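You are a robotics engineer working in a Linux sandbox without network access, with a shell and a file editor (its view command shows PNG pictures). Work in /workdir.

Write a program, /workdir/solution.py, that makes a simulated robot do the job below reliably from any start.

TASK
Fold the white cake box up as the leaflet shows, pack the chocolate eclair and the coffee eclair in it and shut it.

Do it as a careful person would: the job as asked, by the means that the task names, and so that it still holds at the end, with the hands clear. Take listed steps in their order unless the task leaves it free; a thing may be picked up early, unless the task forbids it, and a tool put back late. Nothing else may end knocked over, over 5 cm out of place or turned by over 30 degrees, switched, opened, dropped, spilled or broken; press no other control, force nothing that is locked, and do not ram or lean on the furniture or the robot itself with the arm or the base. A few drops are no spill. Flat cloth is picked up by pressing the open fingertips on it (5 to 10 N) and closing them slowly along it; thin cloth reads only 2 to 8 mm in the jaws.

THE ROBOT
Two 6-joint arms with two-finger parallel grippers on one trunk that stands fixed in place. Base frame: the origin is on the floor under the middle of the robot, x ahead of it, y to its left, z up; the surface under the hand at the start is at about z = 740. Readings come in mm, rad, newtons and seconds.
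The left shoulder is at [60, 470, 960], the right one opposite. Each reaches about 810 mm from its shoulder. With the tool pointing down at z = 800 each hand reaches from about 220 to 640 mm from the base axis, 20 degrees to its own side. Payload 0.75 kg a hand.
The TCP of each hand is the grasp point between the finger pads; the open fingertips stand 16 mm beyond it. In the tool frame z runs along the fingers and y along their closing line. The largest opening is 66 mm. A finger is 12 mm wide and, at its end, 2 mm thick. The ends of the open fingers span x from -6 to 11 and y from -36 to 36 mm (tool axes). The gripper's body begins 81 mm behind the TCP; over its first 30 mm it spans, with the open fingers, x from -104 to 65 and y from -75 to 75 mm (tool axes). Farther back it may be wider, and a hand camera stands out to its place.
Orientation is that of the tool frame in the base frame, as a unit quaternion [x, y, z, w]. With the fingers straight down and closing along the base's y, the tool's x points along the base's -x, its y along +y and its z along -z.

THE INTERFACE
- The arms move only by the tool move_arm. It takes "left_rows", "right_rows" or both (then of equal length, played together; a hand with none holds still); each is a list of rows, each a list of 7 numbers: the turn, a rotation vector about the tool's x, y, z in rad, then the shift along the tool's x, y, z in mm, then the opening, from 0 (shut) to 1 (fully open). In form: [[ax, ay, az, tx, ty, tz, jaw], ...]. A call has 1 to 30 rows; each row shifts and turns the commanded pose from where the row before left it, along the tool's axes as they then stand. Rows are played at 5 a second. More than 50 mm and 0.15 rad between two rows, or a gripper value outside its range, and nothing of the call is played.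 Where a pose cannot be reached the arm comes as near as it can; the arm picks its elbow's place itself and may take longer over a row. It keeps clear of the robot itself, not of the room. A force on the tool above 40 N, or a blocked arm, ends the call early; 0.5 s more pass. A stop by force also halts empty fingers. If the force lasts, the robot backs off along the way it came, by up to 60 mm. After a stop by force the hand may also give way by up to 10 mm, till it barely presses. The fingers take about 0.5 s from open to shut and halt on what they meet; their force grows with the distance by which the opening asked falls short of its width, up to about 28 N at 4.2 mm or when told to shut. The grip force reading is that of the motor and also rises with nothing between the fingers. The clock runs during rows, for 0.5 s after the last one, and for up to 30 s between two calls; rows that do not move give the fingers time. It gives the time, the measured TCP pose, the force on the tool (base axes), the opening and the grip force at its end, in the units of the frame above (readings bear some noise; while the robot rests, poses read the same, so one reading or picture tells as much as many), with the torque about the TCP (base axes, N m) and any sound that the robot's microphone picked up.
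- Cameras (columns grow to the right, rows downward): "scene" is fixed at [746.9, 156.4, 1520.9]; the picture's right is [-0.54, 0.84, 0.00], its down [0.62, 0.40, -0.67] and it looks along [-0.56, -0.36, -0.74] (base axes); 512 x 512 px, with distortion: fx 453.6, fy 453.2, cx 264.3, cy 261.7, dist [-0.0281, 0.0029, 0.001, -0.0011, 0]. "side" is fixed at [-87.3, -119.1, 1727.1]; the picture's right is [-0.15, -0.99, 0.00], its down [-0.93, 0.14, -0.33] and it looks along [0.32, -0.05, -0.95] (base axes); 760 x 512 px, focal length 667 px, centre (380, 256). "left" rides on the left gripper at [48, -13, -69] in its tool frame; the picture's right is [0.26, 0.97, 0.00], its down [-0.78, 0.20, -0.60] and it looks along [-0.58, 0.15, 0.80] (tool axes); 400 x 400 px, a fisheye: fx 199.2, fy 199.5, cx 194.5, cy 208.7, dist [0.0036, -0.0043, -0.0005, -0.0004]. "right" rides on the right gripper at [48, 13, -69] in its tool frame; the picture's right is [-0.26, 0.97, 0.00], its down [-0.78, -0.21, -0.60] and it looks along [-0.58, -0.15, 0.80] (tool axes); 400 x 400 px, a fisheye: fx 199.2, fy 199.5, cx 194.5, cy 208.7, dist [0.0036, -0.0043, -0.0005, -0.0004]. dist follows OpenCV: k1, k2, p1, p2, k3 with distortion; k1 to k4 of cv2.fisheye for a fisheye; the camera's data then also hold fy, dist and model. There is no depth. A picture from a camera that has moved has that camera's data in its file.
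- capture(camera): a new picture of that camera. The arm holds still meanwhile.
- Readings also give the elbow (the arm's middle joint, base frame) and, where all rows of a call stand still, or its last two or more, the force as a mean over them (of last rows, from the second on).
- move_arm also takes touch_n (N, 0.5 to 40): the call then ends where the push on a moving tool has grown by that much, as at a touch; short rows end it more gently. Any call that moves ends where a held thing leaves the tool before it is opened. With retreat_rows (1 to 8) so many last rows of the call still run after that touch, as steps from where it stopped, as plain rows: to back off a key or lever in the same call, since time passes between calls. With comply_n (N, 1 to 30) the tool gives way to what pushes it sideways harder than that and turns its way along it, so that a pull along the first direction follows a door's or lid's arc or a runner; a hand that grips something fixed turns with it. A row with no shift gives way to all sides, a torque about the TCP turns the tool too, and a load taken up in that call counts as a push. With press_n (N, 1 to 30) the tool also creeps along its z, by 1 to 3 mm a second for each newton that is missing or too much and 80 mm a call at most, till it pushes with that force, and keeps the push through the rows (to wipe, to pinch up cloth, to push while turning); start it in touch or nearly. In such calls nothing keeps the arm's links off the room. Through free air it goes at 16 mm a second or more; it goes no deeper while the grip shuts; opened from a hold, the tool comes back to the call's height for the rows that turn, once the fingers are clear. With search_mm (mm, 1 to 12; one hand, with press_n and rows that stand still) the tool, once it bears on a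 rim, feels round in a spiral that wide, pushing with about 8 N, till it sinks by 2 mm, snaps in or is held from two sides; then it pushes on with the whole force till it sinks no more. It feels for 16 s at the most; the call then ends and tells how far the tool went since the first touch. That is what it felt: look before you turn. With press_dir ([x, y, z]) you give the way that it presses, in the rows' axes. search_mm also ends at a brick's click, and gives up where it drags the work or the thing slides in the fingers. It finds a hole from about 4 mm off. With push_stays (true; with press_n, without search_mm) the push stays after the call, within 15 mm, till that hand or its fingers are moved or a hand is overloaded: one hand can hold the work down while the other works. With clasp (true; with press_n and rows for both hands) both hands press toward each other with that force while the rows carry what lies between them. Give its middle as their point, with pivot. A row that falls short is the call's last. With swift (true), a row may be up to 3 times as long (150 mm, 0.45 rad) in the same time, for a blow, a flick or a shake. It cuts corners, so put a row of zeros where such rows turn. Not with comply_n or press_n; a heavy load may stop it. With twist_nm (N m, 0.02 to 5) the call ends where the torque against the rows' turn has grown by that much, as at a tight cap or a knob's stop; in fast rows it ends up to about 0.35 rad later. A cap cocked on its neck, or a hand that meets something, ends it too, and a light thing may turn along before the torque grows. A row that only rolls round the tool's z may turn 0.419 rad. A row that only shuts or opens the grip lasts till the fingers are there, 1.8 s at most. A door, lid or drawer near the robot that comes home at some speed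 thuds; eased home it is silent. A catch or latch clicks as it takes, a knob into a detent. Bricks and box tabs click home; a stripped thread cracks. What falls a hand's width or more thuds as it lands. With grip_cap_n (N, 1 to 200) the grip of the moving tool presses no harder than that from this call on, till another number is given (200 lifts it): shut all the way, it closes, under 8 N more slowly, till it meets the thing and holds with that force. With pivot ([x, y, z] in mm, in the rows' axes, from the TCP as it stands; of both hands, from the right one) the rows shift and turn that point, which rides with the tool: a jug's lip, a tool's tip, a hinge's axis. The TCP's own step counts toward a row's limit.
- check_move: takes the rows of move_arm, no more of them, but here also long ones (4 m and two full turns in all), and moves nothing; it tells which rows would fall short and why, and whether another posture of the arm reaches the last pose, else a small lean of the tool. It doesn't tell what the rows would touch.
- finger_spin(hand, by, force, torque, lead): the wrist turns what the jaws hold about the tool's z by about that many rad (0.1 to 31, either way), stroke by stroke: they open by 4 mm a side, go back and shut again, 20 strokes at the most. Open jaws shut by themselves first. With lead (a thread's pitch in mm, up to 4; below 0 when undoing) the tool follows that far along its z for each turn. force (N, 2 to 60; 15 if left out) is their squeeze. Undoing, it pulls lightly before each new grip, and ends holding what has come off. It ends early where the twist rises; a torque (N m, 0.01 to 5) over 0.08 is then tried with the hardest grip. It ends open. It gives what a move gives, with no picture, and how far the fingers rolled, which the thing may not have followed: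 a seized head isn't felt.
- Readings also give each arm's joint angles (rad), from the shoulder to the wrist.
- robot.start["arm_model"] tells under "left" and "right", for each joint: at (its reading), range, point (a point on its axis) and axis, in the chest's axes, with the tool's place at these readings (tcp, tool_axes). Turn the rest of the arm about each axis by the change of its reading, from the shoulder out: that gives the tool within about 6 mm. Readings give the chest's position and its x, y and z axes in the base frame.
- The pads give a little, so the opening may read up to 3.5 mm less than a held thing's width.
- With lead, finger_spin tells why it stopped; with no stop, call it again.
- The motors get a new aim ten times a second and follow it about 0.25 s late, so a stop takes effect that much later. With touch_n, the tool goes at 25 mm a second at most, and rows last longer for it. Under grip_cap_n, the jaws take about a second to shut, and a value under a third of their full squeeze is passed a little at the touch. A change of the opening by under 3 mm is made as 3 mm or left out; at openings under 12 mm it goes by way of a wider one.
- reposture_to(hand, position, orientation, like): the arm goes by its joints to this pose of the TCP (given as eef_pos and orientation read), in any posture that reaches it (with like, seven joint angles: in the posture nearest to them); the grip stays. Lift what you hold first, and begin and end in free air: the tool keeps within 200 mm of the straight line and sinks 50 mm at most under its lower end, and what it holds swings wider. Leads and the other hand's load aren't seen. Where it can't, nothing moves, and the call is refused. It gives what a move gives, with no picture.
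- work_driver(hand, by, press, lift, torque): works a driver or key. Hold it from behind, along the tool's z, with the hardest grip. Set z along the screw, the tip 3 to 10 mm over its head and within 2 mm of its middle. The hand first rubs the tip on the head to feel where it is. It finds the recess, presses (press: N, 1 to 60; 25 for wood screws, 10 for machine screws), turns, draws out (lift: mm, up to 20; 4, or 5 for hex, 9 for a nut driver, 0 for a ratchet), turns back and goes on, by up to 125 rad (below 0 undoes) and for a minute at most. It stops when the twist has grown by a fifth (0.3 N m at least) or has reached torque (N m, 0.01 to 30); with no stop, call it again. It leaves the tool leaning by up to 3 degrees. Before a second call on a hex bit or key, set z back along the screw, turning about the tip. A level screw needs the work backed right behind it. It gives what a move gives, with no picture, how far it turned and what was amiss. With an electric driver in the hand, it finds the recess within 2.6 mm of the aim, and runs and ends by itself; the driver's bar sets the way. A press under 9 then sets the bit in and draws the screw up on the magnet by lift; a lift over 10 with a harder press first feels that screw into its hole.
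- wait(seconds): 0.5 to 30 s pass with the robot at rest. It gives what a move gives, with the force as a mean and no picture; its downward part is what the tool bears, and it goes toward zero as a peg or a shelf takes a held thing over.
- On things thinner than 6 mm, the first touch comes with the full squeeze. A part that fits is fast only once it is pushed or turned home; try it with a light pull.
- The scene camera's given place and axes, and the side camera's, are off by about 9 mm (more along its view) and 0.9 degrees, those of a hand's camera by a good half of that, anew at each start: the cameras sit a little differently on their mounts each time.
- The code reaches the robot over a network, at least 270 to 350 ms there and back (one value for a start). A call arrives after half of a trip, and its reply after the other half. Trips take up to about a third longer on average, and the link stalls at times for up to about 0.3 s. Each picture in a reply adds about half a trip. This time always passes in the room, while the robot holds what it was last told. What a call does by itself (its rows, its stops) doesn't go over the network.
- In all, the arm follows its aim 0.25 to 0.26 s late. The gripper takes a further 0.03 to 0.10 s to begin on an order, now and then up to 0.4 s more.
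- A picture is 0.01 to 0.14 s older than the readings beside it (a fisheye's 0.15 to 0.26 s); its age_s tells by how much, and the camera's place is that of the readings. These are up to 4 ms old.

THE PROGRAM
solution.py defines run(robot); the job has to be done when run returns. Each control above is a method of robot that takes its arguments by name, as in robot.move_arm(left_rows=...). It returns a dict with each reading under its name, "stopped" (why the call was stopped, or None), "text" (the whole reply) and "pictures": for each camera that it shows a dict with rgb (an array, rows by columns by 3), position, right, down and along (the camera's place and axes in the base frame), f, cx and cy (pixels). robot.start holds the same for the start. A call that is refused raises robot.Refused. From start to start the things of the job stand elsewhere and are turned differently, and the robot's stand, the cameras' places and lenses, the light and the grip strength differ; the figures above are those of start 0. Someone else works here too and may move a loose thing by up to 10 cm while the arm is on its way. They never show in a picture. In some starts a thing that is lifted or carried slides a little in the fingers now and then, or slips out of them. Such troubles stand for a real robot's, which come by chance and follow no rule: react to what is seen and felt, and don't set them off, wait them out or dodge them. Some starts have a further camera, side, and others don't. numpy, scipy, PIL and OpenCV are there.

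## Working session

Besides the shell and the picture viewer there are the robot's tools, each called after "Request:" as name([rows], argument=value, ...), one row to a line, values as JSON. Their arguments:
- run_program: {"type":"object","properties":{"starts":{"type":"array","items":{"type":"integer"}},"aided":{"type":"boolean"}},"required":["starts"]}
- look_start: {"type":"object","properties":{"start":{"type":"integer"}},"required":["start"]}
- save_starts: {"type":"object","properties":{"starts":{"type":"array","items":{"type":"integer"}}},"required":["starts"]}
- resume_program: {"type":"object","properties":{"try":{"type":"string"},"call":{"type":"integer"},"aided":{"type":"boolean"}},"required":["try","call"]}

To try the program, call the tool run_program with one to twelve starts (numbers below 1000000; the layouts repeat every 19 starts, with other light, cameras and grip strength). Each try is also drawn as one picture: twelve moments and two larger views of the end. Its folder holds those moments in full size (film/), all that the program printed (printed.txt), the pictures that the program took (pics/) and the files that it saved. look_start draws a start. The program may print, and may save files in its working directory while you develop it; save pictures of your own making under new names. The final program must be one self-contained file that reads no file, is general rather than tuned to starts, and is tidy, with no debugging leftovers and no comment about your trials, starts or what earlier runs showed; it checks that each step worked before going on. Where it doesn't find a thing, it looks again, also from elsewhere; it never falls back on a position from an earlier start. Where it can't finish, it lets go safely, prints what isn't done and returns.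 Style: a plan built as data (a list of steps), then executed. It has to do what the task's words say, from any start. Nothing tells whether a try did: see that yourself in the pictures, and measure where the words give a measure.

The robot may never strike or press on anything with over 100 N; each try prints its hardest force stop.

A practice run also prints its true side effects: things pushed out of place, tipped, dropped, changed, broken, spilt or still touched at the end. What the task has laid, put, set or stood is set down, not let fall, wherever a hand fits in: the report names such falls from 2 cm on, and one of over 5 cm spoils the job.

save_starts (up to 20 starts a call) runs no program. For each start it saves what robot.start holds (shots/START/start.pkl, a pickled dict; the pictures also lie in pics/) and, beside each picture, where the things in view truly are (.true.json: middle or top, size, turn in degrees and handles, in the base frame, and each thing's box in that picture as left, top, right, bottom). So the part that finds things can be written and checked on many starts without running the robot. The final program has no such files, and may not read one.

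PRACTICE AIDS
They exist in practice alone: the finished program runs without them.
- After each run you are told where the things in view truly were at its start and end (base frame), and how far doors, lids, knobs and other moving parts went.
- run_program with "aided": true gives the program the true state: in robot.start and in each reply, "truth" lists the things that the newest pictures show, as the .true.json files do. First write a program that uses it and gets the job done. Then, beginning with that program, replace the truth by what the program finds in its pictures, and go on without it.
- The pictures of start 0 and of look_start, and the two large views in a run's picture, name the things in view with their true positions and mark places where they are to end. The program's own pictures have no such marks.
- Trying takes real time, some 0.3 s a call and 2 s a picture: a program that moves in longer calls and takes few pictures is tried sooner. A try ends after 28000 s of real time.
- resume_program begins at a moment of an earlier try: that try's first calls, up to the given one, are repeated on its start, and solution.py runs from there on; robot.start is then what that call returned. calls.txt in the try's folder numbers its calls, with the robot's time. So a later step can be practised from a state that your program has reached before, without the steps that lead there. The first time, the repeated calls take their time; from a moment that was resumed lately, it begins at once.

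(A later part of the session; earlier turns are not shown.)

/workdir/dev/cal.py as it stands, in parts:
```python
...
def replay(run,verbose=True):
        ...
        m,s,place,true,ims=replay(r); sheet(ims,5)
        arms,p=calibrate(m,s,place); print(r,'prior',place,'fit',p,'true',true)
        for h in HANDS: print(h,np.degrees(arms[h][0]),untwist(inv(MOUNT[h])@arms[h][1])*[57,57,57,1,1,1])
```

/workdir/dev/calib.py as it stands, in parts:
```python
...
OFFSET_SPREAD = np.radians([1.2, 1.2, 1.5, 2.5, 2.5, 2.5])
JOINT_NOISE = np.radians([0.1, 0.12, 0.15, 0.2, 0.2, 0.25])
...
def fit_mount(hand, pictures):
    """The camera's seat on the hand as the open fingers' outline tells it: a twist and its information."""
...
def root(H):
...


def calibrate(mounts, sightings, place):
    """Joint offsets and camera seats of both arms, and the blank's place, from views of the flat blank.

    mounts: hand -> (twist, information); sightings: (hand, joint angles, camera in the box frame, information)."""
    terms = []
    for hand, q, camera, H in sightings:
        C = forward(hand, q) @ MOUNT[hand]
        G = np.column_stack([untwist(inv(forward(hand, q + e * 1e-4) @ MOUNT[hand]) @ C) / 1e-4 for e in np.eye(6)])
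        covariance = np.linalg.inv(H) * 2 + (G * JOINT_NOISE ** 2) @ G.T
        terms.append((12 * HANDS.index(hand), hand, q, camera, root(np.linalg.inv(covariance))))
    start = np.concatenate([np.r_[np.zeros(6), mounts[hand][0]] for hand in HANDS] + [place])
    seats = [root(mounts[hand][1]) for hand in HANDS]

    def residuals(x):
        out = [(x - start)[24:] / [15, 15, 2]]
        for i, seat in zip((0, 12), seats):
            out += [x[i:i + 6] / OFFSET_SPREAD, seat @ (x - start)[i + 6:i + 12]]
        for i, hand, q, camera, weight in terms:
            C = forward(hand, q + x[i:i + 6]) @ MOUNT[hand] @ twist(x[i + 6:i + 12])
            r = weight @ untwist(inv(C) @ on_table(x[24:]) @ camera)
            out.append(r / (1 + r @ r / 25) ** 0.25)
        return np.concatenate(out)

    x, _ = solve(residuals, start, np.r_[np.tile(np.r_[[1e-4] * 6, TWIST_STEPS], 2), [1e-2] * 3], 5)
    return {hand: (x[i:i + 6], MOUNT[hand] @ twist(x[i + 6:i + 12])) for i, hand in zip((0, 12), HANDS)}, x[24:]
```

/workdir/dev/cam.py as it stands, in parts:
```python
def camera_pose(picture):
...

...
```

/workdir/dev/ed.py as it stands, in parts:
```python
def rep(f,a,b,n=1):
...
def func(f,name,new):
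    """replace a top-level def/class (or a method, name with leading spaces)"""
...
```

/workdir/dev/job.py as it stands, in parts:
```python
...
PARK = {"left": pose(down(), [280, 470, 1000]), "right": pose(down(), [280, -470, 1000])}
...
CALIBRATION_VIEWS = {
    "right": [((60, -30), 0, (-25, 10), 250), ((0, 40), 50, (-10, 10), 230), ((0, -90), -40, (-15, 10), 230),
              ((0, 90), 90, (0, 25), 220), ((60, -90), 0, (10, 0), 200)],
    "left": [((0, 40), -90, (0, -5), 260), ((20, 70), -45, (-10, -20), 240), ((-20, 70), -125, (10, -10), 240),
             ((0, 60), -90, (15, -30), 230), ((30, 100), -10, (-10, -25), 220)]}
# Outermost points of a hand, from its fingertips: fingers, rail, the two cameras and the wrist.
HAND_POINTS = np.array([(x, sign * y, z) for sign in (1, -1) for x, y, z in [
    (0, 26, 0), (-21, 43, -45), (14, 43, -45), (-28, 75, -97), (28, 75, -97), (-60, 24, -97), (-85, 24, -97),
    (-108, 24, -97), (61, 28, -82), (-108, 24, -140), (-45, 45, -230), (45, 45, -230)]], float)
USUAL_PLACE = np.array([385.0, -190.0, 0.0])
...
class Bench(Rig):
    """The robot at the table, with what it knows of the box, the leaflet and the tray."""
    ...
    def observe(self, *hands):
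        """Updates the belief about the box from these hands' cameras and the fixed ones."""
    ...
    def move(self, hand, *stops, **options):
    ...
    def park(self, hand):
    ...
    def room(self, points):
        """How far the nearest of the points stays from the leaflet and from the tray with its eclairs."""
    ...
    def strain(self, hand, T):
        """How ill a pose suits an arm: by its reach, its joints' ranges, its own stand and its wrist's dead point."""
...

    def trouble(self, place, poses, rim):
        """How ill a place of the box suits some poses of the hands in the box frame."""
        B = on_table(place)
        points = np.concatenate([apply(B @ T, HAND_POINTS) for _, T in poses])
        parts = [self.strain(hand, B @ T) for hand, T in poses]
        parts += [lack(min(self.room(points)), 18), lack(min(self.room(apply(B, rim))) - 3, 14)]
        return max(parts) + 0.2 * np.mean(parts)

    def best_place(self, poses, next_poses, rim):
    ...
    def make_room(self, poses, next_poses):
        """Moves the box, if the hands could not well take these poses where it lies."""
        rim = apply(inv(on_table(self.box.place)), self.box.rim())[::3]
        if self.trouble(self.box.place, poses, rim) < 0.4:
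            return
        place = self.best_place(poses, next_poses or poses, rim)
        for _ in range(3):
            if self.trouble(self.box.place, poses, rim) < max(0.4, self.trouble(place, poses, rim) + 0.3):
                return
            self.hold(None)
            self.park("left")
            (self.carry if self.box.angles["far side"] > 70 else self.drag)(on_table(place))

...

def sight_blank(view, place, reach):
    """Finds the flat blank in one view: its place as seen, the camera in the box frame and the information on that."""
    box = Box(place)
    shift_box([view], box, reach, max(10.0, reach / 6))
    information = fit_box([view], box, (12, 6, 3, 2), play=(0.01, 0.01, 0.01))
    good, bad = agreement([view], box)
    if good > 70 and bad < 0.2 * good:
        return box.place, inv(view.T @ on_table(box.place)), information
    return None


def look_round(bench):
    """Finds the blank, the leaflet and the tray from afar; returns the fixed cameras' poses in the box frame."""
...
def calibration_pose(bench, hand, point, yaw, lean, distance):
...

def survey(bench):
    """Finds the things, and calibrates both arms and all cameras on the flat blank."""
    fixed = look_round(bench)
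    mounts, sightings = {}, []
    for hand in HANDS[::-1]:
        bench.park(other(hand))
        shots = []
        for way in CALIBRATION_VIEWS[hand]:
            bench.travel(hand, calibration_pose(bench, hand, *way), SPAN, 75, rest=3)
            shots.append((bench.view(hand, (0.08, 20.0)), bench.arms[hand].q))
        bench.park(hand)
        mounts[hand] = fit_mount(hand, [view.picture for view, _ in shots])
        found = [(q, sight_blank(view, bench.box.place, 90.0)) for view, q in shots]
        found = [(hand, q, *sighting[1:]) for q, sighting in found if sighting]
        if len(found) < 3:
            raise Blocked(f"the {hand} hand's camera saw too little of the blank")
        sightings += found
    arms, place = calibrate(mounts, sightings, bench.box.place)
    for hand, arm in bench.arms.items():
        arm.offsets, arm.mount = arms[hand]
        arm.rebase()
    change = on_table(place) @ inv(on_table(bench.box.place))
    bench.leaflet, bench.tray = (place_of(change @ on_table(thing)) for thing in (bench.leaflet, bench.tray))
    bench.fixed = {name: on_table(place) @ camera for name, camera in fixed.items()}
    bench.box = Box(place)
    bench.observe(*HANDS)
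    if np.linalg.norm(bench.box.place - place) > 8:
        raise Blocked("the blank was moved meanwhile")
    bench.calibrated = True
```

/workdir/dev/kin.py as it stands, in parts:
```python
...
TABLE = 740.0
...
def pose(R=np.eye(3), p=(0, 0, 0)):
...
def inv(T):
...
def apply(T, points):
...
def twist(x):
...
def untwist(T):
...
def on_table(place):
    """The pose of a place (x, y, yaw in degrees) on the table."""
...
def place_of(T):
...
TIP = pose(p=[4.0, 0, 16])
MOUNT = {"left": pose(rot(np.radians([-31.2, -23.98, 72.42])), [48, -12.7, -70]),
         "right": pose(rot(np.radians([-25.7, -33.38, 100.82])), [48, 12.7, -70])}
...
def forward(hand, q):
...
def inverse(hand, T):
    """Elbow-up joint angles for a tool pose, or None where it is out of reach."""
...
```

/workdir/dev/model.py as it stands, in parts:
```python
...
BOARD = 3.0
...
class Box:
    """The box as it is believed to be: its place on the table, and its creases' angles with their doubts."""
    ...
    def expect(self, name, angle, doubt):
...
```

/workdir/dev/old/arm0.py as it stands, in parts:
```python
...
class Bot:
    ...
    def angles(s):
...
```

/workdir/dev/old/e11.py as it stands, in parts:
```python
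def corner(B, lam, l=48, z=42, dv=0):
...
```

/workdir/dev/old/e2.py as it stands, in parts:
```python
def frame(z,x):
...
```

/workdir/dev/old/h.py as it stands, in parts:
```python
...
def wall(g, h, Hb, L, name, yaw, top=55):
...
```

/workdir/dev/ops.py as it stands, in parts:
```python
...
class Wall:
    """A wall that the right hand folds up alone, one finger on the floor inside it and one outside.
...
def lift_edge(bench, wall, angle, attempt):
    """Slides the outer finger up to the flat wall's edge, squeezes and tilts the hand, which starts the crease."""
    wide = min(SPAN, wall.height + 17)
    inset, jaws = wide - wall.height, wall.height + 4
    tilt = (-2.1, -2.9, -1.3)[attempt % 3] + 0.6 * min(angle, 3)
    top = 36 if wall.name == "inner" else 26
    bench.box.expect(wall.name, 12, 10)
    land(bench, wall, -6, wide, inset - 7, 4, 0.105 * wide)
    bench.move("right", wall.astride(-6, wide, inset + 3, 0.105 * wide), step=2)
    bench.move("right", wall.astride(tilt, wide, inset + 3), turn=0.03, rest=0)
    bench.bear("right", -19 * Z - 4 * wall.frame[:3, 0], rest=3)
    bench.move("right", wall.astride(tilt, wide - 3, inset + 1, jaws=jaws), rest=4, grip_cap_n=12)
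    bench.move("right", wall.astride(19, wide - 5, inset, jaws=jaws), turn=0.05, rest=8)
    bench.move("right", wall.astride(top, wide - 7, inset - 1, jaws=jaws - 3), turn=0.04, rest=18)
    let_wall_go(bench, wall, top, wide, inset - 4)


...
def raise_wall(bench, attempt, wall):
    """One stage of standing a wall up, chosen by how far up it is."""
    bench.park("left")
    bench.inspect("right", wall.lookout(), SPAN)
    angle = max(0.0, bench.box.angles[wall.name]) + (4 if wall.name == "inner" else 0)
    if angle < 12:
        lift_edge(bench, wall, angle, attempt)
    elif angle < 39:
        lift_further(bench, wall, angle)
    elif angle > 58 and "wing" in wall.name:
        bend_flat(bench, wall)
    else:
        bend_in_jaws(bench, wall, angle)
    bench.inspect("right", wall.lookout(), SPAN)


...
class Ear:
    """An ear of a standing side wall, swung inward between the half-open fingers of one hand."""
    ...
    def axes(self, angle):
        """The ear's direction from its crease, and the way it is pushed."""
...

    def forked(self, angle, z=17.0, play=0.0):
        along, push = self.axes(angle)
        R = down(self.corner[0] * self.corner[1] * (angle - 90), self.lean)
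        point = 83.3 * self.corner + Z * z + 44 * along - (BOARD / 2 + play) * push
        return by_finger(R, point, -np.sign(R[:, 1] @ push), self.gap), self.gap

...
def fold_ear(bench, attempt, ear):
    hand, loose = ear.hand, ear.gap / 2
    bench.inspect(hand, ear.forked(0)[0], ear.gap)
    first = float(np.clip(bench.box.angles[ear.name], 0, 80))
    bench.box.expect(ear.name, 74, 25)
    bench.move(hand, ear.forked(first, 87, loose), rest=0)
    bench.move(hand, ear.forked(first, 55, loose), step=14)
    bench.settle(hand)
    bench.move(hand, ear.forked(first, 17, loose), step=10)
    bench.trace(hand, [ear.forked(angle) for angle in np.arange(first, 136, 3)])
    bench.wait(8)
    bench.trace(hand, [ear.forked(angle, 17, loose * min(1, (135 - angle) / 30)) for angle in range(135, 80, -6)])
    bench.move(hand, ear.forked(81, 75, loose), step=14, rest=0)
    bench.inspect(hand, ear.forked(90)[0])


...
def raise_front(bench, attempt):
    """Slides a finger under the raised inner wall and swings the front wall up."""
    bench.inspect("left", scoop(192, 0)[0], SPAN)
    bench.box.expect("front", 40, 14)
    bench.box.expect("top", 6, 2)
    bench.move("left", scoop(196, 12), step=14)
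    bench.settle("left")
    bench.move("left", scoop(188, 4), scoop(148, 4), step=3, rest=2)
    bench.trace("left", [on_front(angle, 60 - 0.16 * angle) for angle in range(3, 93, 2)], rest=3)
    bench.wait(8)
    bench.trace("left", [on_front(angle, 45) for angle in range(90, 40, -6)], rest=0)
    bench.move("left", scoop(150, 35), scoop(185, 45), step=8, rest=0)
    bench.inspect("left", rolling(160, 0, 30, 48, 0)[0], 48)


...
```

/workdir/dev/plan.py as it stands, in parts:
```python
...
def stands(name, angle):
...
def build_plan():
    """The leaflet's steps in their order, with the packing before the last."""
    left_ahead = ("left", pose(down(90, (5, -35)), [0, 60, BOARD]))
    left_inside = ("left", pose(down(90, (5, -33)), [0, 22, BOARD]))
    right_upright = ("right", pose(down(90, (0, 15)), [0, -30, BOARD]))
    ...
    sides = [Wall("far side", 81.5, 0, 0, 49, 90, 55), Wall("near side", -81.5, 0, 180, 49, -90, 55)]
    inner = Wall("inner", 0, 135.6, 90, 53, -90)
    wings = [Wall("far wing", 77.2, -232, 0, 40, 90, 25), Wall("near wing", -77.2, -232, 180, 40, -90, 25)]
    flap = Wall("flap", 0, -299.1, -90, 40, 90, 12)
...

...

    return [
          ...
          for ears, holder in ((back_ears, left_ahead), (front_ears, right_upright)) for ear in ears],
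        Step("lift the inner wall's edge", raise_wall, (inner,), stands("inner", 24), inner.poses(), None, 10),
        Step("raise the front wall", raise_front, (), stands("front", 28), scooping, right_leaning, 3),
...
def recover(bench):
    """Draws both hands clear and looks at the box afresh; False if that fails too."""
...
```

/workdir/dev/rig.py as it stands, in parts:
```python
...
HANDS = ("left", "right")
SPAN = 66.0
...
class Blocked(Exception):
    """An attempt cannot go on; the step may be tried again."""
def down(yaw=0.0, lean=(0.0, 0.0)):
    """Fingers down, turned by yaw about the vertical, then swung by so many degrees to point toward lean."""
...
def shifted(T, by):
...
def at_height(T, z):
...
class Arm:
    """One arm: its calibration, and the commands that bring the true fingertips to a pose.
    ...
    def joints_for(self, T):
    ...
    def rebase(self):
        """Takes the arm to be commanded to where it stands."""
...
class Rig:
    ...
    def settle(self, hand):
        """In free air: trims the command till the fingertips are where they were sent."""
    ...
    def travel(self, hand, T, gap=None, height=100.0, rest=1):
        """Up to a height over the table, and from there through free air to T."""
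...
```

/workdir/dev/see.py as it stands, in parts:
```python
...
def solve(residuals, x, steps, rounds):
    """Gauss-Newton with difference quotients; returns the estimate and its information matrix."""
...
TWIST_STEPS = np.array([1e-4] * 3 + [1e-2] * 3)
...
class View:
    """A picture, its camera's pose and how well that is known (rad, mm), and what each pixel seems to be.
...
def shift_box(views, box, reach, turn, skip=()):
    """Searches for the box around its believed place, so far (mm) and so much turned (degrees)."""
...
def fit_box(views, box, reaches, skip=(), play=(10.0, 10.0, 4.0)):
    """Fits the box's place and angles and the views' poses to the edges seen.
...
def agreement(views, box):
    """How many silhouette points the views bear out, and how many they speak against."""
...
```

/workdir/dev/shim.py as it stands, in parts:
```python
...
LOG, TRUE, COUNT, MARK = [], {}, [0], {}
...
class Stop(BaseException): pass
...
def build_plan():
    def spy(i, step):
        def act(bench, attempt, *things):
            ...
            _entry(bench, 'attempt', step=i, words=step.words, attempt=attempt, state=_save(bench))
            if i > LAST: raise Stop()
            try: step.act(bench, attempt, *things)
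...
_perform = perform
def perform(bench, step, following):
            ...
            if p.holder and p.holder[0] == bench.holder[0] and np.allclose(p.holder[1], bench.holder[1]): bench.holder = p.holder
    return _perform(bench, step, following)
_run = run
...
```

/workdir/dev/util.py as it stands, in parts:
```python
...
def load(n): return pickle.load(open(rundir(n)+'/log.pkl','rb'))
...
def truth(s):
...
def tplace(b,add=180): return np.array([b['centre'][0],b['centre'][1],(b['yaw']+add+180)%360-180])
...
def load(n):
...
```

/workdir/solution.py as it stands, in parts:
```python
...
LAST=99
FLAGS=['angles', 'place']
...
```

```bash
cd /workdir/dev && python - <<'EOF'
exec(open('/workdir/dev/ed.py').read())
func('calib','calibrate','''
def calibrate(mounts, sightings, place):
    """Joint offsets and camera seats of both arms, and the blank's place, from views of the flat blank.

    mounts: hand -> (twist, information); sightings: (hand, joint angles, camera in the box frame, information)."""
    terms = []
    for hand, q, camera, H in sightings:
        C = forward(hand, q) @ MOUNT[hand]
        G = np.column_stack([untwist(inv(forward(hand, q + e * 1e-4) @ MOUNT[hand]) @ C) / 1e-4 for e in np.eye(6)])
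        covariance = np.linalg.inv(H) * 2 + (G * JOINT_NOISE ** 2) @ G.T
        terms.append((12 * HANDS.index(hand), hand, q, camera, root(np.linalg.inv(covariance))))
    start = np.concatenate([np.r_[np.zeros(6), mounts[hand][0]] for hand in HANDS] + [place])
    seats = [root(mounts[hand][1]) for hand in HANDS]
    steps = np.r_[np.tile(np.r_[[1e-4] * 6, TWIST_STEPS], 2), [1e-2] * 3]

    def misses(x):
        return np.array([weight @ untwist(inv(forward(hand, q + x[i:i + 6]) @ MOUNT[hand] @ twist(x[i + 6:i + 12]))
                                          @ on_table(x[24:]) @ camera) for i, hand, q, camera, weight in terms])

    def residuals(x):
        out = [(x - start)[24:] / [40, 40, 4], (misses(x) * trust).ravel()]
        for i, seat in zip((0, 12), seats):
            out += [x[i:i + 6] / OFFSET_SPREAD, seat @ (x - start)[i + 6:i + 12]]
        return np.concatenate(out)

    x = start
    for scale in (100, 50, 25, 15, 10, 7, 5, 5):
        trust = (1 + (misses(x) ** 2).sum(1, keepdims=True) / scale ** 2) ** -0.5
        x, _ = solve(residuals, x, steps, 1)
    return {hand: (x[i:i + 6], MOUNT[hand] @ twist(x[i + 6:i + 12])) for i, hand in zip((0, 12), HANDS)}, x[24:]
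''')
__name__='x'
exec(open('/workdir/dev/cal.py').read())
L=load('69.7'); e=[e for e in L if e['n']==485][0]; print(e['r']['text'][:420].split('time_s')[0]); print([l for l in e['r']['text'].split('\n') if not l.startswith(('time_s', 'left_', 'right_', 'chest', 'truth'))])
A=Arm('left');A.__dict__.update(e['arms']['left']); print(np.degrees(A.q),np.degrees(A.joints_for(A.aim)), np.degrees(inverse('left',A.command)))
for r in ('69.7','69.5','69.2','68.0'):
    m,s,place,true,ims=replay(r,False); arms,p=calibrate(m,s,place); print(r,len(s),'prior',place,'fit',p,'true',true)
    for h in HANDS: print('  ',h,np.degrees(arms[h][0]),untwist(inv(MOUNT[h])@arms[h][1])*[57,57,57,1,1,1])
    print('  ',np.array([np.linalg.norm(untwist(inv(forward(h,q+arms[h][0])@arms[h][1])@on_table(p)@c)[3:]) for h,q,c,H in s]))
EOF
```

```text
["left joints allow a turn about the tool's z of: [2.967, -2.967]"]
[60.4 59.9 51.6 20.1 47.6  3.7] [62.  59.6 51.8 20.2 47.5  1. ] [62.1 58.9 51.3 20.2 47.4  0.9]
69.7 10 prior [ 347.7 -236.7   -3.1] fit [ 363.1 -209.9   -3.9] true [ 360. -211.   -3.]
   left [-0.1 -0.5  1.   0.8 -2.3 -0. ] [-0.2  0.1  0.4 -1.6 -6.8  3. ]
   right [-1.4  0.4 -0.4  3.   0.3  1.7] [-0.4  0.4  0.  -2.   2.3 -2.2]
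   [1.2 0.5 2.  2.3 1.8 0.5 0.7 0.4 0.6 1.2]
69.5 10 prior [ 408.3 -292.7    4.7] fit [ 459.  -294.6    3.9] true [ 456. -298.    4.]
   left [ 1.5  0.1  0.4 -4.5 -1.7 -1.4] [  0.6  -0.3  -0.4  -5.3  -1.2 -10.4]
   right [ 1.2  0.9 -1.1 -2.4  0.5  0.1] [-0.3  0.  -0.2  6.5  0.4 -5.9]
   [2.4 1.2 1.1 1.4 0.9 0.6 0.8 0.7 0.9 1.1]
69.2 8 prior [ 352.3 -236.7    3.1] fit [ 343.7 -229.7    3.5] true [ 349. -236.    3.]
   left [ 0.8 -0.2  0.8 -3.7  2.2 -0.2] [-0.2 -0.1  0.1 -5.   1.4  8.1]
   right [-1.7  0.1 -0.   5.5  1.3 -0.6] [-0.1  0.1 -0.4  2.1  1.   0.4]
   [1.9 1.6 2.1 1.3 0.4 0.2 0.4 0.3]
68.0 9 prior [ 301.  -264.7    3.1] fit [ 301.8 -272.5    2.7] true [ 302. -275.    3.]
   left [ 0.4 -0.5  1.3 -0.9 -1.7 -0.8] [-0.2  0.1  0.2  4.5 -5.3  3.1]
   right [-1.6  0.4 -0.5  3.9  1.1 -3.2] [-0.2  0.1  0.2  1.6 -3.3 -0. ]
   [1.3 1.9 1.2 1.4 1.7 0.8 2.7 0.6 0.7]
```

```bash
cd /workdir/dev && python - <<'EOF'
exec(open('/workdir/dev/ed.py').read())
func('job','sight_blank','''
def sight_blank(view, place, reach):
    """Finds the flat blank in one view: its place as seen, the camera in the box frame and the information on that."""
    box = Box(place)
    shift_box([view], box, reach, max(reach / 6, min(reach / 3, 12.0)))
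    information = fit_box([view], box, (12, 6, 3, 2), play=(60.0, 60.0, 10.0))
    good, bad = agreement([view], box)
    if good > 60 and bad < 0.12 * good:
        return box.place, inv(view.T @ on_table(box.place)), information
    return None
''')
func('job','survey','''
def survey(bench):
    """Finds the things, and calibrates both arms and all cameras on the flat blank."""
    fixed = look_round(bench)
    mounts, shots = {}, []
    for hand in HANDS[::-1]:
        for way in CALIBRATION_VIEWS[hand]:
            bench.travel(hand, calibration_pose(bench, hand, *way), SPAN, 75, rest=3)
            shots.append((hand, bench.arms[hand].q, bench.view(hand, (0.08, 20.0))))
        bench.park(hand)
        mounts[hand] = fit_mount(hand, [view.picture for name, _, view in shots if name == hand])
    arms, place = {hand: (np.zeros(6), MOUNT[hand] @ twist(mounts[hand][0])) for hand in HANDS}, bench.box.place
    for reach in (70.0, 24.0, 12.0):
        sightings = []
        for hand, q, view in shots:
            view.T = inv(forward(hand, q + arms[hand][0]) @ arms[hand][1])
            sighting = sight_blank(view, place, reach)
            sightings += [(hand, q, *sighting[1:])] if sighting else []
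        if len({hand for hand, *_ in sightings}) < 2:
            raise Blocked("a hand's camera did not see the blank")
        arms, place = calibrate(mounts, sightings, place)
    if min(sum(name == hand for name, *_ in sightings) for hand in HANDS) < 4:
        raise Blocked("a hand's camera saw too little of the blank")
    for hand, arm in bench.arms.items():
        arm.offsets, arm.mount = arms[hand]
        arm.rebase()
    change = on_table(place) @ inv(on_table(bench.box.place))
    bench.leaflet, bench.tray = (place_of(change @ on_table(thing)) for thing in (bench.leaflet, bench.tray))
    bench.fixed = {name: on_table(place) @ camera for name, camera in fixed.items()}
    bench.box = Box(place)
    bench.observe()
    if np.linalg.norm(bench.box.place - place) > 6:
        raise Blocked("the blank was moved meanwhile")
    bench.calibrated = True
''')
rep('job','''    "right": [((60, -30), 0, (-25, 10), 250), ((0, 40), 50, (-10, 10), 230), ((0, -90), -40, (-15, 10), 230),
              ((0, 90), 90, (0, 25), 220), ((60, -90), 0, (10, 0), 200)],
    "left": [((0, 40), -90, (0, -5), 260), ((20, 70), -45, (-10, -20), 240), ((-20, 70), -125, (10, -10), 240),
             ((0, 60), -90, (15, -30), 230), ((30, 100), -10, (-10, -25), 220)]}''',
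'''    "right": [((60, -30), 0, (-25, 10), 290), ((20, -20), 50, (-10, 10), 300), ((20, -110), -40, (-15, 10), 250),
              ((0, -120), 90, (0, 25), 250), ((70, -90), 0, (10, 0), 200), ((20, 70), -80, (0, 10), 250)],
    "left": [((0, 110), -90, (0, -5), 290), ((20, 90), -45, (-10, -20), 260), ((0, 110), -125, (10, -10), 270),
             ((0, 70), -90, (15, -30), 230), ((40, 110), -10, (-10, -25), 240), ((0, 30), 60, (0, -25), 250)]}''')
rep('job','''        if self.trouble(self.box.place, poses, rim) < 0.4:
            return
        place = self.best_place(poses, next_poses or poses, rim)
        for _ in range(3):
            if self.trouble(self.box.place, poses, rim) < max(0.4, self.trouble(place, poses, rim) + 0.3):
                return
''','''        if self.trouble(self.box.place, poses) < 0.45:
            return
        place = self.best_place(poses, next_poses or poses, rim)
        for _ in range(3):
            if self.trouble(self.box.place, poses) < max(0.45, self.trouble(place, poses) + 0.3):
                return
''')
rep('job','''    def trouble(self, place, poses, rim):
        """How ill a place of the box suits some poses of the hands in the box frame."""''','''    def trouble(self, place, poses, rim=np.zeros((1, 3))):
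        """How ill a place of the box suits some poses of the hands and the box's rim (both in the box frame)."""''')
rep('plan','inner = Wall("inner", 0, 135.6, 90, 53, -90)','inner = Wall("top", 0, 135.6, 90, 53, -90)')
rep('plan','stands("inner", 24)','stands("top", 24)')
rep('ops','top = 36 if wall.name == "inner" else 26','top = 34 if wall.name == "top" else 26')
rep('ops','''    angle = max(0.0, bench.box.angles[wall.name]) + (4 if wall.name == "inner" else 0)
    if angle < 12:''','''    angle = max(0.0, bench.box.angles[wall.name])
    if angle < 10.5:''')
rep('ops','''    bench.box.expect("top", 6, 2)
''','')
rep('ops','''    def forked(self, angle, z=17.0, play=0.0):
        along, push = self.axes(angle)
        R = down(self.corner[0] * self.corner[1] * (angle - 90), self.lean)
        point = 83.3 * self.corner + Z * z''','''    def forked(self, angle, z=17.0, play=0.0, splay=1.8):
        along, push = self.axes(angle)
        R = down(self.corner[0] * self.corner[1] * (angle - 90), self.lean)
        point = self.corner * [81.5 + splay, 83.3, 0] + Z * z''')
rep('ops','''    bench.move(hand, ear.forked(first, 87, loose), rest=0)
    bench.move(hand, ear.forked(first, 55, loose), step=14)
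    bench.settle(hand)
    bench.move(hand, ear.forked(first, 17, loose), step=10)
''','''    splay = 47 * np.cos(np.radians(bench.box.angles[ear.name.split()[0] + " side"]))
    bench.move(hand, ear.forked(first, 87, loose - BOARD / 2, splay), rest=0)
    bench.move(hand, ear.forked(first, 58, loose - BOARD / 2, splay), step=14)
    bench.settle(hand)
    bench.move(hand, ear.forked(first, 40, loose - BOARD / 2, splay), ear.forked(first, 17, loose / 2), step=8)
''')
# shim
rep('shim','''    return _perform(bench, step, following)''','''    return _perform(bench, step, following) or ('goon' in FLAGS and MARK.get('step', 0) > 6 and (recover(bench) or True))''')
rep('shim','''            if i > LAST: raise Stop()''','''            MARK['step'] = i
            if i > LAST: raise Stop()''')
EOF
grep -n "by_finger(R, point, -np.sign" -B4 ops.py; python - <<'EOF'
exec(open('/workdir/dev/util.py').read())
e=Ear('far back ear','right',(0,10),14)
for play in (7,5.5,0): T,g=e.forked(0,17,play); print(play,T[:3,3], T[:3,3]+T[:3,1]*7,T[:3,3]-T[:3,1]*7)
# check the new calibration poses
for s in (0,2,5,7,12):
    t=truth(s); b=Bench.__new__(Bench); b.arms={h:Arm(h) for h in HANDS}; b.box=Box(tplace(t['white cake box'])); L=t.get('cake box leaflet'); b.leaflet=np.array([b.box.place[0]+200,b.box.place[1],0]); b.tray=np.array([400,400,0.])
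    print(s,[ (round(b.strain(h,calibration_pose(b,h,*w)),1),round(calibration_pose(b,h,*w)[2,3]-740)) for h in HANDS for w in CALIBRATION_VIEWS[h]])
EOF
```

```text
148-    def forked(self, angle, z=17.0, play=0.0, splay=1.8):
149-        along, push = self.axes(angle)
150-        R = down(self.corner[0] * self.corner[1] * (angle - 90), self.lean)
151-        point = self.corner * [81.5 + splay, 83.3, 0] + Z * z + 44 * along - (BOARD / 2 + play) * push
152:        return by_finger(R, point, -np.sign(R[:, 1] @ push), self.gap), self.gap
7 [  84.8 -127.3   17. ] [  77.8 -127.3   17. ] [  91.8 -127.3   17. ]
5.5 [  83.3 -127.3   17. ] [  76.3 -127.3   17. ] [  90.3 -127.3   17. ]
0 [  77.8 -127.3   17. ] [  70.8 -127.3   17. ] [  84.8 -127.3   17. ]
0 [(0.0, 135), (0.0, 110), (0.0, 115), (np.float64(1.1), 80), (0.0, 114), (np.float64(0.2), 146), (0.0, 188), (0.0, 155), (0.0, 139), (0.0, 80), (0.0, 80), (0.0, 131)]
2 [(0.0, 135), (0.0, 110), (0.0, 115), (0.0, 80), (0.0, 114), (np.float64(0.2), 146), (0.0, 188), (0.0, 155), (0.0, 139), (0.0, 80), (0.0, 80), (0.0, 131)]
5 [(np.float64(0.2), 135), (np.float64(0.2), 110), (np.float64(0.3), 115), (0.0, 80), (np.float64(0.3), 114), (np.float64(0.3), 146), (0.0, 188), (0.0, 155), (0.0, 139), (0.0, 80), (0.0, 80), (0.0, 131)]
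7 [(0.0, 135), (0.0, 110), (0.0, 115), (np.float64(0.0), 80), (0.0, 114), (np.float64(0.3), 146), (0.0, 188), (0.0, 155), (0.0, 139), (0.0, 80), (0.0, 80), (0.0, 131)]
12 [(0.0, 135), (0.0, 110), (0.0, 115), (np.float64(6.1), 80), (0.0, 114), (0.0, 146), (0.0, 188), (0.0, 155), (0.0, 139), (0.0, 80), (0.0, 80), (np.float64(0.3), 131)]
```

```bash
cd /workdir/dev && python - <<'EOF'
exec(open('/workdir/dev/ed.py').read())
func('job','calibration_pose','''
def calibration_pose(bench, hand, point, yaw, lean, distance):
    """The pose nearest to the wanted one that the arm takes easily, well clear of the leaflet."""
    R, camera = down(yaw, lean), inv(TIP) @ MOUNT[hand]
    T = pose(R, apply(on_table(bench.box.place), [*point, 0]) - R @ apply(camera, Z * distance))
    T = at_height(T, max(T[2, 3], TABLE + 80))
    for shift in sorted(product(range(-180, 121, 12), range(-240, 241, 20), (0, 25, 50)), key=np.linalg.norm):
        if bench.strain(hand, shifted(T, shift)) < 0.3 and bench.room(apply(shifted(T, shift), HAND_POINTS))[0] > 45:
            return shifted(T, shift)
    return PARK[hand]
''')
exec(open('/workdir/dev/util.py').read())
for s in (0,5,12):
    t=truth(s); b=Bench.__new__(Bench); b.arms={h:Arm(h) for h in HANDS}; b.box=Box(tplace(t['white cake box'])); L=t.get('cake box leaflet'); b.leaflet=np.array([b.box.place[0]+200,b.box.place[1],0]); b.tray=np.array([400,400,0.])
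    t0=time.time(); print(s,[ I for I in [(calibration_pose(b,h,*w)[:3,3]-[0,0,740]).round().astype(int).tolist() for h in HANDS for w in CALIBRATION_VIEWS[h]]],time.time()-t0)
# the finder in each fixed camera, start 5
S=start(5)
for n,p in S['pictures'].items():
    v=View(p,camera_pose(p),(0.08,20.) if n in HANDS else (0.02,10.)); r=sight_blank(v,USUAL_PLACE,230.); print(n,r and r[0])
EOF
python mk.py flags=angles,place,goon
```

```text
0 [[264, -29, 135], [244, -87, 110], [315, -36, 115], [270, -81, 80], [259, -121, 114], [236, -167, 146], [315, -300, 188], [242, -399, 155], [301, -322, 139], [283, -534, 80], [293, -343, 80], [326, -122, 131]] 0.1066598892211914
5 [[381, -13, 135], [360, -70, 110], [443, -19, 115], [411, -104, 80], [363, -84, 114], [330, -130, 146], [469, -322, 188], [396, -421, 155], [457, -345, 139], [439, -557, 80], [449, -365, 80], [479, -145, 131]] 0.14603495597839355
12 [[239, 198, 135], [219, 142, 110], [290, 192, 115], [259, 147, 105], [233, 109, 114], [252, -59, 146], [298, -68, 188], [225, -169, 155], [290, -92, 139], [273, -305, 80], [281, -110, 80], [303, 87, 131]] 0.0904853343963623
scene [ 444.1 -280.9    5.3]
right [ 453.9 -302.     2.8]
left None
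side [ 450.1 -289.6    5.2]
```

Request:
run_program(starts=[2,5,7,12], aided=true)

```text
start 2: the program ran to its end; ended at 2086 s after 964 calls; force stops 0; side effects: none; picture: runs/070_start2/film.png
truly, at the start (base frame, mm): white cake box middle [349.0, -236.0, 741.0], turned -177.0 degrees; chocolate eclair middle [478.0, 201.0, 756.0], turned -105.0 degrees; white cake box inside top [349.0, -238.0, 743.0], turned -177.0 degrees; coffee eclair middle [458.0, 127.0, 756.0], turned -105.0 degrees; white cake box left side middle [455.0, -230.0, 741.0], turned to 0.0 degrees (shut 90.0, open 0.0); white cake box left back ear middle [461.0, -341.0, 741.0], turned to 0.0 degrees (shut 90.0, open 0.0); white cake box back wall middle [355.0, -347.0, 741.0], turned to -0.0 degrees (shut 90.0, open 0.0); white cake box left front ear middle [448.0, -118.0, 741.0], turned to -0.0 degrees (shut 90.0, open 0.0); cake box leaflet middle [674.0, -267.0, 873.0], turned -89.0 degrees; white cake box front wall middle [343.0, -125.0, 741.0], turned to -0.0 degrees (shut 90.0, open 0.0); small baking tray middle [468.0, 164.0, 745.0], turned -105.0 degrees; white cake box right side middle [243.0, -242.0, 741.0], turned to 0.0 degrees (shut 90.0, open 0.0); white cake box left lid wing middle [457.0, -451.0, 741.0], turned to 0.0 degrees (shut 90.0, open 0.0); white cake box wall top middle [341.0, -97.0, 741.0], turned to -0.0 degrees (shut 90.0, open 0.0); white cake box right back ear middle [249.0, -352.0, 741.0], turned to 0.0 degrees (shut 90.0, open 0.0); white cake box lid middle [361.0, -453.0, 741.0], turned to 0.0 degrees (shut 90.0, open 0.0)
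truly, at the end (base frame, mm): white cake box middle [352.0, -94.0, 741.0], turned -175.0 degrees; white cake box inside top [352.0, -96.0, 743.0], turned -175.0 degrees; white cake box back wall middle [360.0, -182.0, 766.0], turned to 87.2 degrees (shut 90.0, open 0.0); small baking tray middle [468.0, 164.0, 745.0], turned -105.0 degrees; white cake box lid middle [353.0, -102.0, 796.0], turned to 89.2 degrees (shut 90.0, open 0.0); white cake box right lid wing middle [278.0, -104.0, 777.0], turned to 98.6 degrees (shut 90.0, open 0.0)
truly, parts that move: white cake box left side turns from 90 (shut) to 0 (open) degrees: 0 at the start, 0 to 142 on the way, 89 at the end; white cake box left back ear turns from 90 (shut) to 0 (open) degrees: 0 at the start, -12.4 to 148.6 on the way, 89.4 at the end; white cake box back wall turns from 90 (shut) to 0 (open) degrees: -0 at the start, -1.3 to 90.6 on the way, 87.2 at the end; white cake box left front ear turns from 90 (shut) to 0 (open) degrees: -0 at the start, -12.1 to 130.9 on the way, 89.6 at the end; white cake box front wall turns from 90 (shut) to 0 (open) degrees: -0 at the start, -0.2 to 91.6 on the way, 89.4 at the end; white cake box right side turns from 90 (shut) to 0 (open) degrees: 0 at the start, 0 to 140.2 on the way, 89 at the end; white cake box left lid wing turns from 90 (shut) to 0 (open) degrees: 0 at the start, 0 to 167.4 on the way, 87.6 at the end; white cake box wall top turns from 90 (shut) to 0 (open) degrees: -0 at the start, -0 to 86.8 on the way, 86 at the end
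The box is folded, packed and shut.

start 5: the program ran to its end; ended at 2917 s after 1363 calls; force stops 15, the hardest at 48 N; side effects: none; picture: runs/070_start5/film.png
truly, at the start (base frame, mm): white cake box middle [456.0, -298.0, 741.0], turned -176.0 degrees; chocolate eclair middle [453.0, 111.0, 756.0], turned -146.0 degrees; white cake box inside top [456.0, -299.0, 743.0], turned -176.0 degrees; coffee eclair middle [390.0, 68.0, 756.0], turned -146.0 degrees; white cake box right side middle [350.0, -306.0, 741.0], turned to 0.0 degrees (shut 90.0, open 0.0); white cake box back wall middle [465.0, -409.0, 741.0], turned to -0.0 degrees (shut 90.0, open 0.0); white cake box front wall middle [448.0, -187.0, 741.0], turned to -0.0 degrees (shut 90.0, open 0.0); white cake box right back ear middle [359.0, -416.0, 741.0], turned to 0.0 degrees (shut 90.0, open 0.0); white cake box left side middle [562.0, -290.0, 741.0], turned to 0.0 degrees (shut 90.0, open 0.0); white cake box right front ear middle [342.0, -194.0, 741.0], turned to -0.0 degrees (shut 90.0, open 0.0); white cake box wall top middle [446.0, -159.0, 741.0], turned to -0.0 degrees (shut 90.0, open 0.0); small baking tray middle [422.0, 90.0, 745.0], turned -146.0 degrees; white cake box left back ear middle [570.0, -400.0, 741.0], turned to 0.0 degrees (shut 90.0, open 0.0); white cake box inner wall middle [444.0, -132.0, 741.0], turned to 0.0 degrees (shut 90.0, open 0.0); white cake box left front ear middle [554.0, -178.0, 741.0], turned to -0.0 degrees (shut 90.0, open 0.0); white cake box lid middle [473.0, -514.0, 741.0], turned to 0.0 degrees (shut 90.0, open 0.0)
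truly, at the end (base frame, mm): white cake box middle [351.0, -110.0, 741.0], turned -174.0 degrees; chocolate eclair middle [323.0, -101.0, 755.0], turned -179.0 degrees; white cake box inside top [352.0, -112.0, 743.0], turned -174.0 degrees; coffee eclair middle [379.0, -96.0, 755.0], turned -173.0 degrees; white cake box right lid wing middle [266.0, -204.0, 868.0], turned to 23.9 degrees (shut 90.0, open 0.0); white cake box lid flap middle [357.0, -170.0, 952.0], turned to 62.0 degrees (shut 90.0, open 0.0); white cake box lid middle [360.0, -203.0, 866.0], turned to 36.6 degrees (shut 90.0, open 0.0); white cake box left lid wing middle [453.0, -186.0, 867.0], turned to 25.4 degrees (shut 90.0, open 0.0); white cake box right back ear middle [299.0, -196.0, 772.0], turned to 95.7 degrees (shut 90.0, open 0.0); white cake box back wall middle [361.0, -207.0, 764.0], turned to 63.7 degrees (shut 90.0, open 0.0); white cake box right side middle [265.0, -118.0, 766.0], turned to 77.0 degrees (shut 90.0, open 0.0)
truly, parts that move: white cake box right side turns from 90 (shut) to 0 (open) degrees: 0 at the start, 0 to 139.7 on the way, 77 at the end; white cake box back wall turns from 90 (shut) to 0 (open) degrees: -0 at the start, -2.5 to 110.2 on the way, 63.7 at the end; white cake box front wall turns from 90 (shut) to 0 (open) degrees: -0 at the start, -0.2 to 92.4 on the way, 43.6 at the end; white cake box right back ear turns from 90 (shut) to 0 (open) degrees: 0 at the start, -10.7 to 162.3 on the way, 95.7 at the end; white cake box left side turns from 90 (shut) to 0 (open) degrees: 0 at the start, 0 to 141.7 on the way, 77 at the end; white cake box right front ear turns from 90 (shut) to 0 (open) degrees: -0 at the start, -10.7 to 129.3 on the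 way, 73.7 at the end; white cake box wall top turns from 90 (shut) to 0 (open) degrees: -0 at the start, -0 to 98.5 on the way, 58 at the end; white cake box left back ear turns from 90 (shut) to 0 (open) degrees: 0 at the start, -11.8 to 158.1 on the way, 94.2 at the end
shut the lid: stopped in row 6 (right hand): the force on the tool passed its limit at 40 N (the readings are from after the stop); the commanded pose is now the measured one
The box is folded, packed and shut.

start 7: the program ran to its end; ended at 2383 s after 1106 calls; force stops 0; side effects: none; picture: runs/070_start7/film.png
truly, at the start (base frame, mm): white cake box middle [360.0, -211.0, 741.0], turned 177.0 degrees; chocolate eclair middle [443.0, 222.0, 756.0], turned -145.0 degrees; white cake box inside top [360.0, -212.0, 743.0], turned 177.0 degrees; coffee eclair middle [381.0, 179.0, 756.0], turned -145.0 degrees; white cake box right front ear middle [261.0, -92.0, 741.0], turned to -0.0 degrees (shut 90.0, open 0.0); white cake box right side middle [254.0, -204.0, 741.0], turned to 0.0 degrees (shut 90.0, open 0.0); small baking tray middle [412.0, 201.0, 745.0], turned -145.0 degrees; white cake box front wall middle [367.0, -99.0, 741.0], turned to -0.0 degrees (shut 90.0, open 0.0); white cake box wall top middle [369.0, -72.0, 741.0], turned to -0.0 degrees (shut 90.0, open 0.0); white cake box inner wall middle [370.0, -44.0, 741.0], turned to 0.0 degrees (shut 90.0, open 0.0); white cake box right back ear middle [248.0, -315.0, 741.0], turned to 0.0 degrees (shut 90.0, open 0.0); white cake box left front ear middle [473.0, -105.0, 741.0], turned to -0.0 degrees (shut 90.0, open 0.0); white cake box back wall middle [354.0, -322.0, 741.0], turned to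 -0.0 degrees (shut 90.0, open 0.0); white cake box left side middle [466.0, -217.0, 741.0], turned to 0.0 degrees (shut 90.0, open 0.0); cake box leaflet middle [609.0, -202.0, 873.0], turned -100.0 degrees; white cake box left back ear middle [460.0, -327.0, 741.0], turned to 0.0 degrees (shut 90.0, open 0.0)
truly, at the end (base frame, mm): white cake box middle [346.0, -68.0, 741.0], turned -173.0 degrees; white cake box inside top [346.0, -70.0, 743.0], turned -173.0 degrees; white cake box right back ear middle [302.0, -158.0, 766.0], turned to 89.4 degrees (shut 90.0, open 0.0); small baking tray middle [412.0, 201.0, 745.0], turned -145.0 degrees; white cake box back wall middle [356.0, -156.0, 766.0], turned to 87.0 degrees (shut 90.0, open 0.0)
truly, parts that move: white cake box right front ear turns from 90 (shut) to 0 (open) degrees: -0 at the start, -12.5 to 119.4 on the way, 89.6 at the end; white cake box right side turns from 90 (shut) to 0 (open) degrees: 0 at the start, 0 to 140.6 on the way, 88.9 at the end; white cake box front wall turns from 90 (shut) to 0 (open) degrees: -0 at the start, -0.2 to 92.9 on the way, 89.4 at the end; white cake box wall top turns from 90 (shut) to 0 (open) degrees: -0 at the start, -0 to 84.9 on the way, 84.2 at the end; white cake box inner wall turns from 90 (shut) to 0 (open) degrees: 0 at the start, -1.5 to 111.9 on the way, 94.9 at the end; white cake box right back ear turns from 90 (shut) to 0 (open) degrees: 0 at the start, -12.5 to 159.3 on the way, 89.4 at the end; white cake box left front ear turns from 90 (shut) to 0 (open) degrees: -0 at the start, -15.5 to 136.6 on the way, 89.6 at the end; white cake box back wall turns from 90 (shut) to 0 (open) degrees: -0 at the start, -1.7 to 90.7 on the way,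 87 at the end
The box is folded, packed and shut.

start 12: the program ran to its end; ended at 3166 s after 1534 calls; force stops 13, the hardest at 40 N; side effects: none; picture: runs/070_start12/film.png
truly, at the start (base frame, mm): white cake box middle [284.0, -47.0, 741.0], turned -173.0 degrees; chocolate eclair middle [365.0, 324.0, 756.0], turned -164.0 degrees; white cake box inside top [284.0, -49.0, 743.0], turned -173.0 degrees; coffee eclair middle [292.0, 302.0, 756.0], turned -164.0 degrees; white cake box front wall middle [271.0, 63.0, 741.0], turned to -0.0 degrees (shut 90.0, open 0.0); white cake box wall top middle [267.0, 91.0, 741.0], turned to -0.0 degrees (shut 90.0, open 0.0); white cake box left side middle [389.0, -35.0, 741.0], turned to -0.0 degrees (shut 90.0, open 0.0); white cake box right side middle [178.0, -60.0, 741.0], turned to -0.0 degrees (shut 90.0, open 0.0); white cake box left front ear middle [376.0, 77.0, 741.0], turned to -0.0 degrees (shut 90.0, open 0.0); white cake box inner wall middle [264.0, 118.0, 741.0], turned to 0.0 degrees (shut 90.0, open 0.0); white cake box right front ear middle [165.0, 52.0, 741.0], turned to -0.0 degrees (shut 90.0, open 0.0); white cake box back wall middle [297.0, -158.0, 741.0], turned to -0.0 degrees (shut 90.0, open 0.0); small baking tray middle [328.0, 313.0, 745.0], turned -164.0 degrees; white cake box left back ear middle [402.0, -145.0, 741.0], turned to 0.0 degrees (shut 90.0, open 0.0); white cake box right back ear middle [191.0, -169.0, 741.0], turned to 0.0 degrees (shut 90.0, open 0.0); cake box leaflet middle [578.0, -92.0, 873.0], turned -85.0 degrees
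truly, at the end (base frame, mm): white cake box middle [331.0, -10.0, 741.0], turned -177.0 degrees; chocolate eclair middle [365.0, 324.0, 756.0], turned -164.0 degrees; white cake box inside top [331.0, -12.0, 743.0], turned -177.0 degrees; coffee eclair middle [292.0, 302.0, 756.0], turned -164.0 degrees; white cake box lid flap middle [345.0, -286.0, 771.0], turned to 59.4 degrees (shut 90.0, open 0.0); small baking tray middle [328.0, 313.0, 745.0], turned -164.0 degrees; white cake box right lid wing middle [266.0, -204.0, 790.0], turned to 97.7 degrees (shut 90.0, open 0.0); white cake box lid middle [341.0, -193.0, 772.0], turned to -81.3 degrees (shut 90.0, open 0.0); white cake box left lid wing middle [417.0, -196.0, 790.0], turned to 90.8 degrees (shut 90.0, open 0.0); white cake box wall top middle [325.0, 113.0, 777.0], turned to 57.5 degrees (shut 90.0, open 0.0); white cake box inner wall middle [326.0, 95.0, 798.0], turned to 35.4 degrees (shut 90.0, open 0.0); white cake box back wall middle [336.0, -105.0, 765.0], turned to 70.0 degrees (shut 90.0, open 0.0)
truly, parts that move: white cake box front wall turns from 90 (shut) to 0 (open) degrees: -0 at the start, -0.3 to 106.1 on the way, 41.4 at the end; white cake box wall top turns from 90 (shut) to 0 (open) degrees: -0 at the start, -0.1 to 99.5 on the way, 57.5 at the end; white cake box left side turns from 90 (shut) to 0 (open) degrees: -0 at the start, -0 to 139.7 on the way, 64.6 at the end; white cake box right side turns from 90 (shut) to 0 (open) degrees: -0 at the start, -0 to 139 on the way, 65.1 at the end; white cake box left front ear turns from 90 (shut) to 0 (open) degrees: -0 at the start, -10.8 to 140 on the way, 84.3 at the end; white cake box inner wall turns from 90 (shut)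 to 0 (open) degrees: 0 at the start, -5 to 93 on the way, 35.4 at the end; white cake box right front ear turns from 90 (shut) to 0 (open) degrees: -0 at the start, -9.2 to 140 on the way, 84.1 at the end; white cake box back wall turns from 90 (shut) to 0 (open) degrees: -0 at the start, -1.8 to 164.9 on the way, 70 at the end
pack the first eclair: the eclair is no longer there
pack the first eclair: the eclair is no longer there
pack the first eclair: the eclair is no longer there
pack the first eclair: the eclair is no longer there
pack the first eclair: the eclair is no longer there
pack the second eclair: the eclair is no longer there
pack the second eclair: the eclair is no longer there
pack the second eclair: the eclair is no longer there
pack the second eclair: the eclair is no longer there
pack the second eclair: the eclair is no longer there
shut the lid: stopped in row 4 (right hand): the force on the tool passed its limit at 40 N (the readings are from after the stop); the commanded pose is now the measured one
The box is folded, packed and shut.
```

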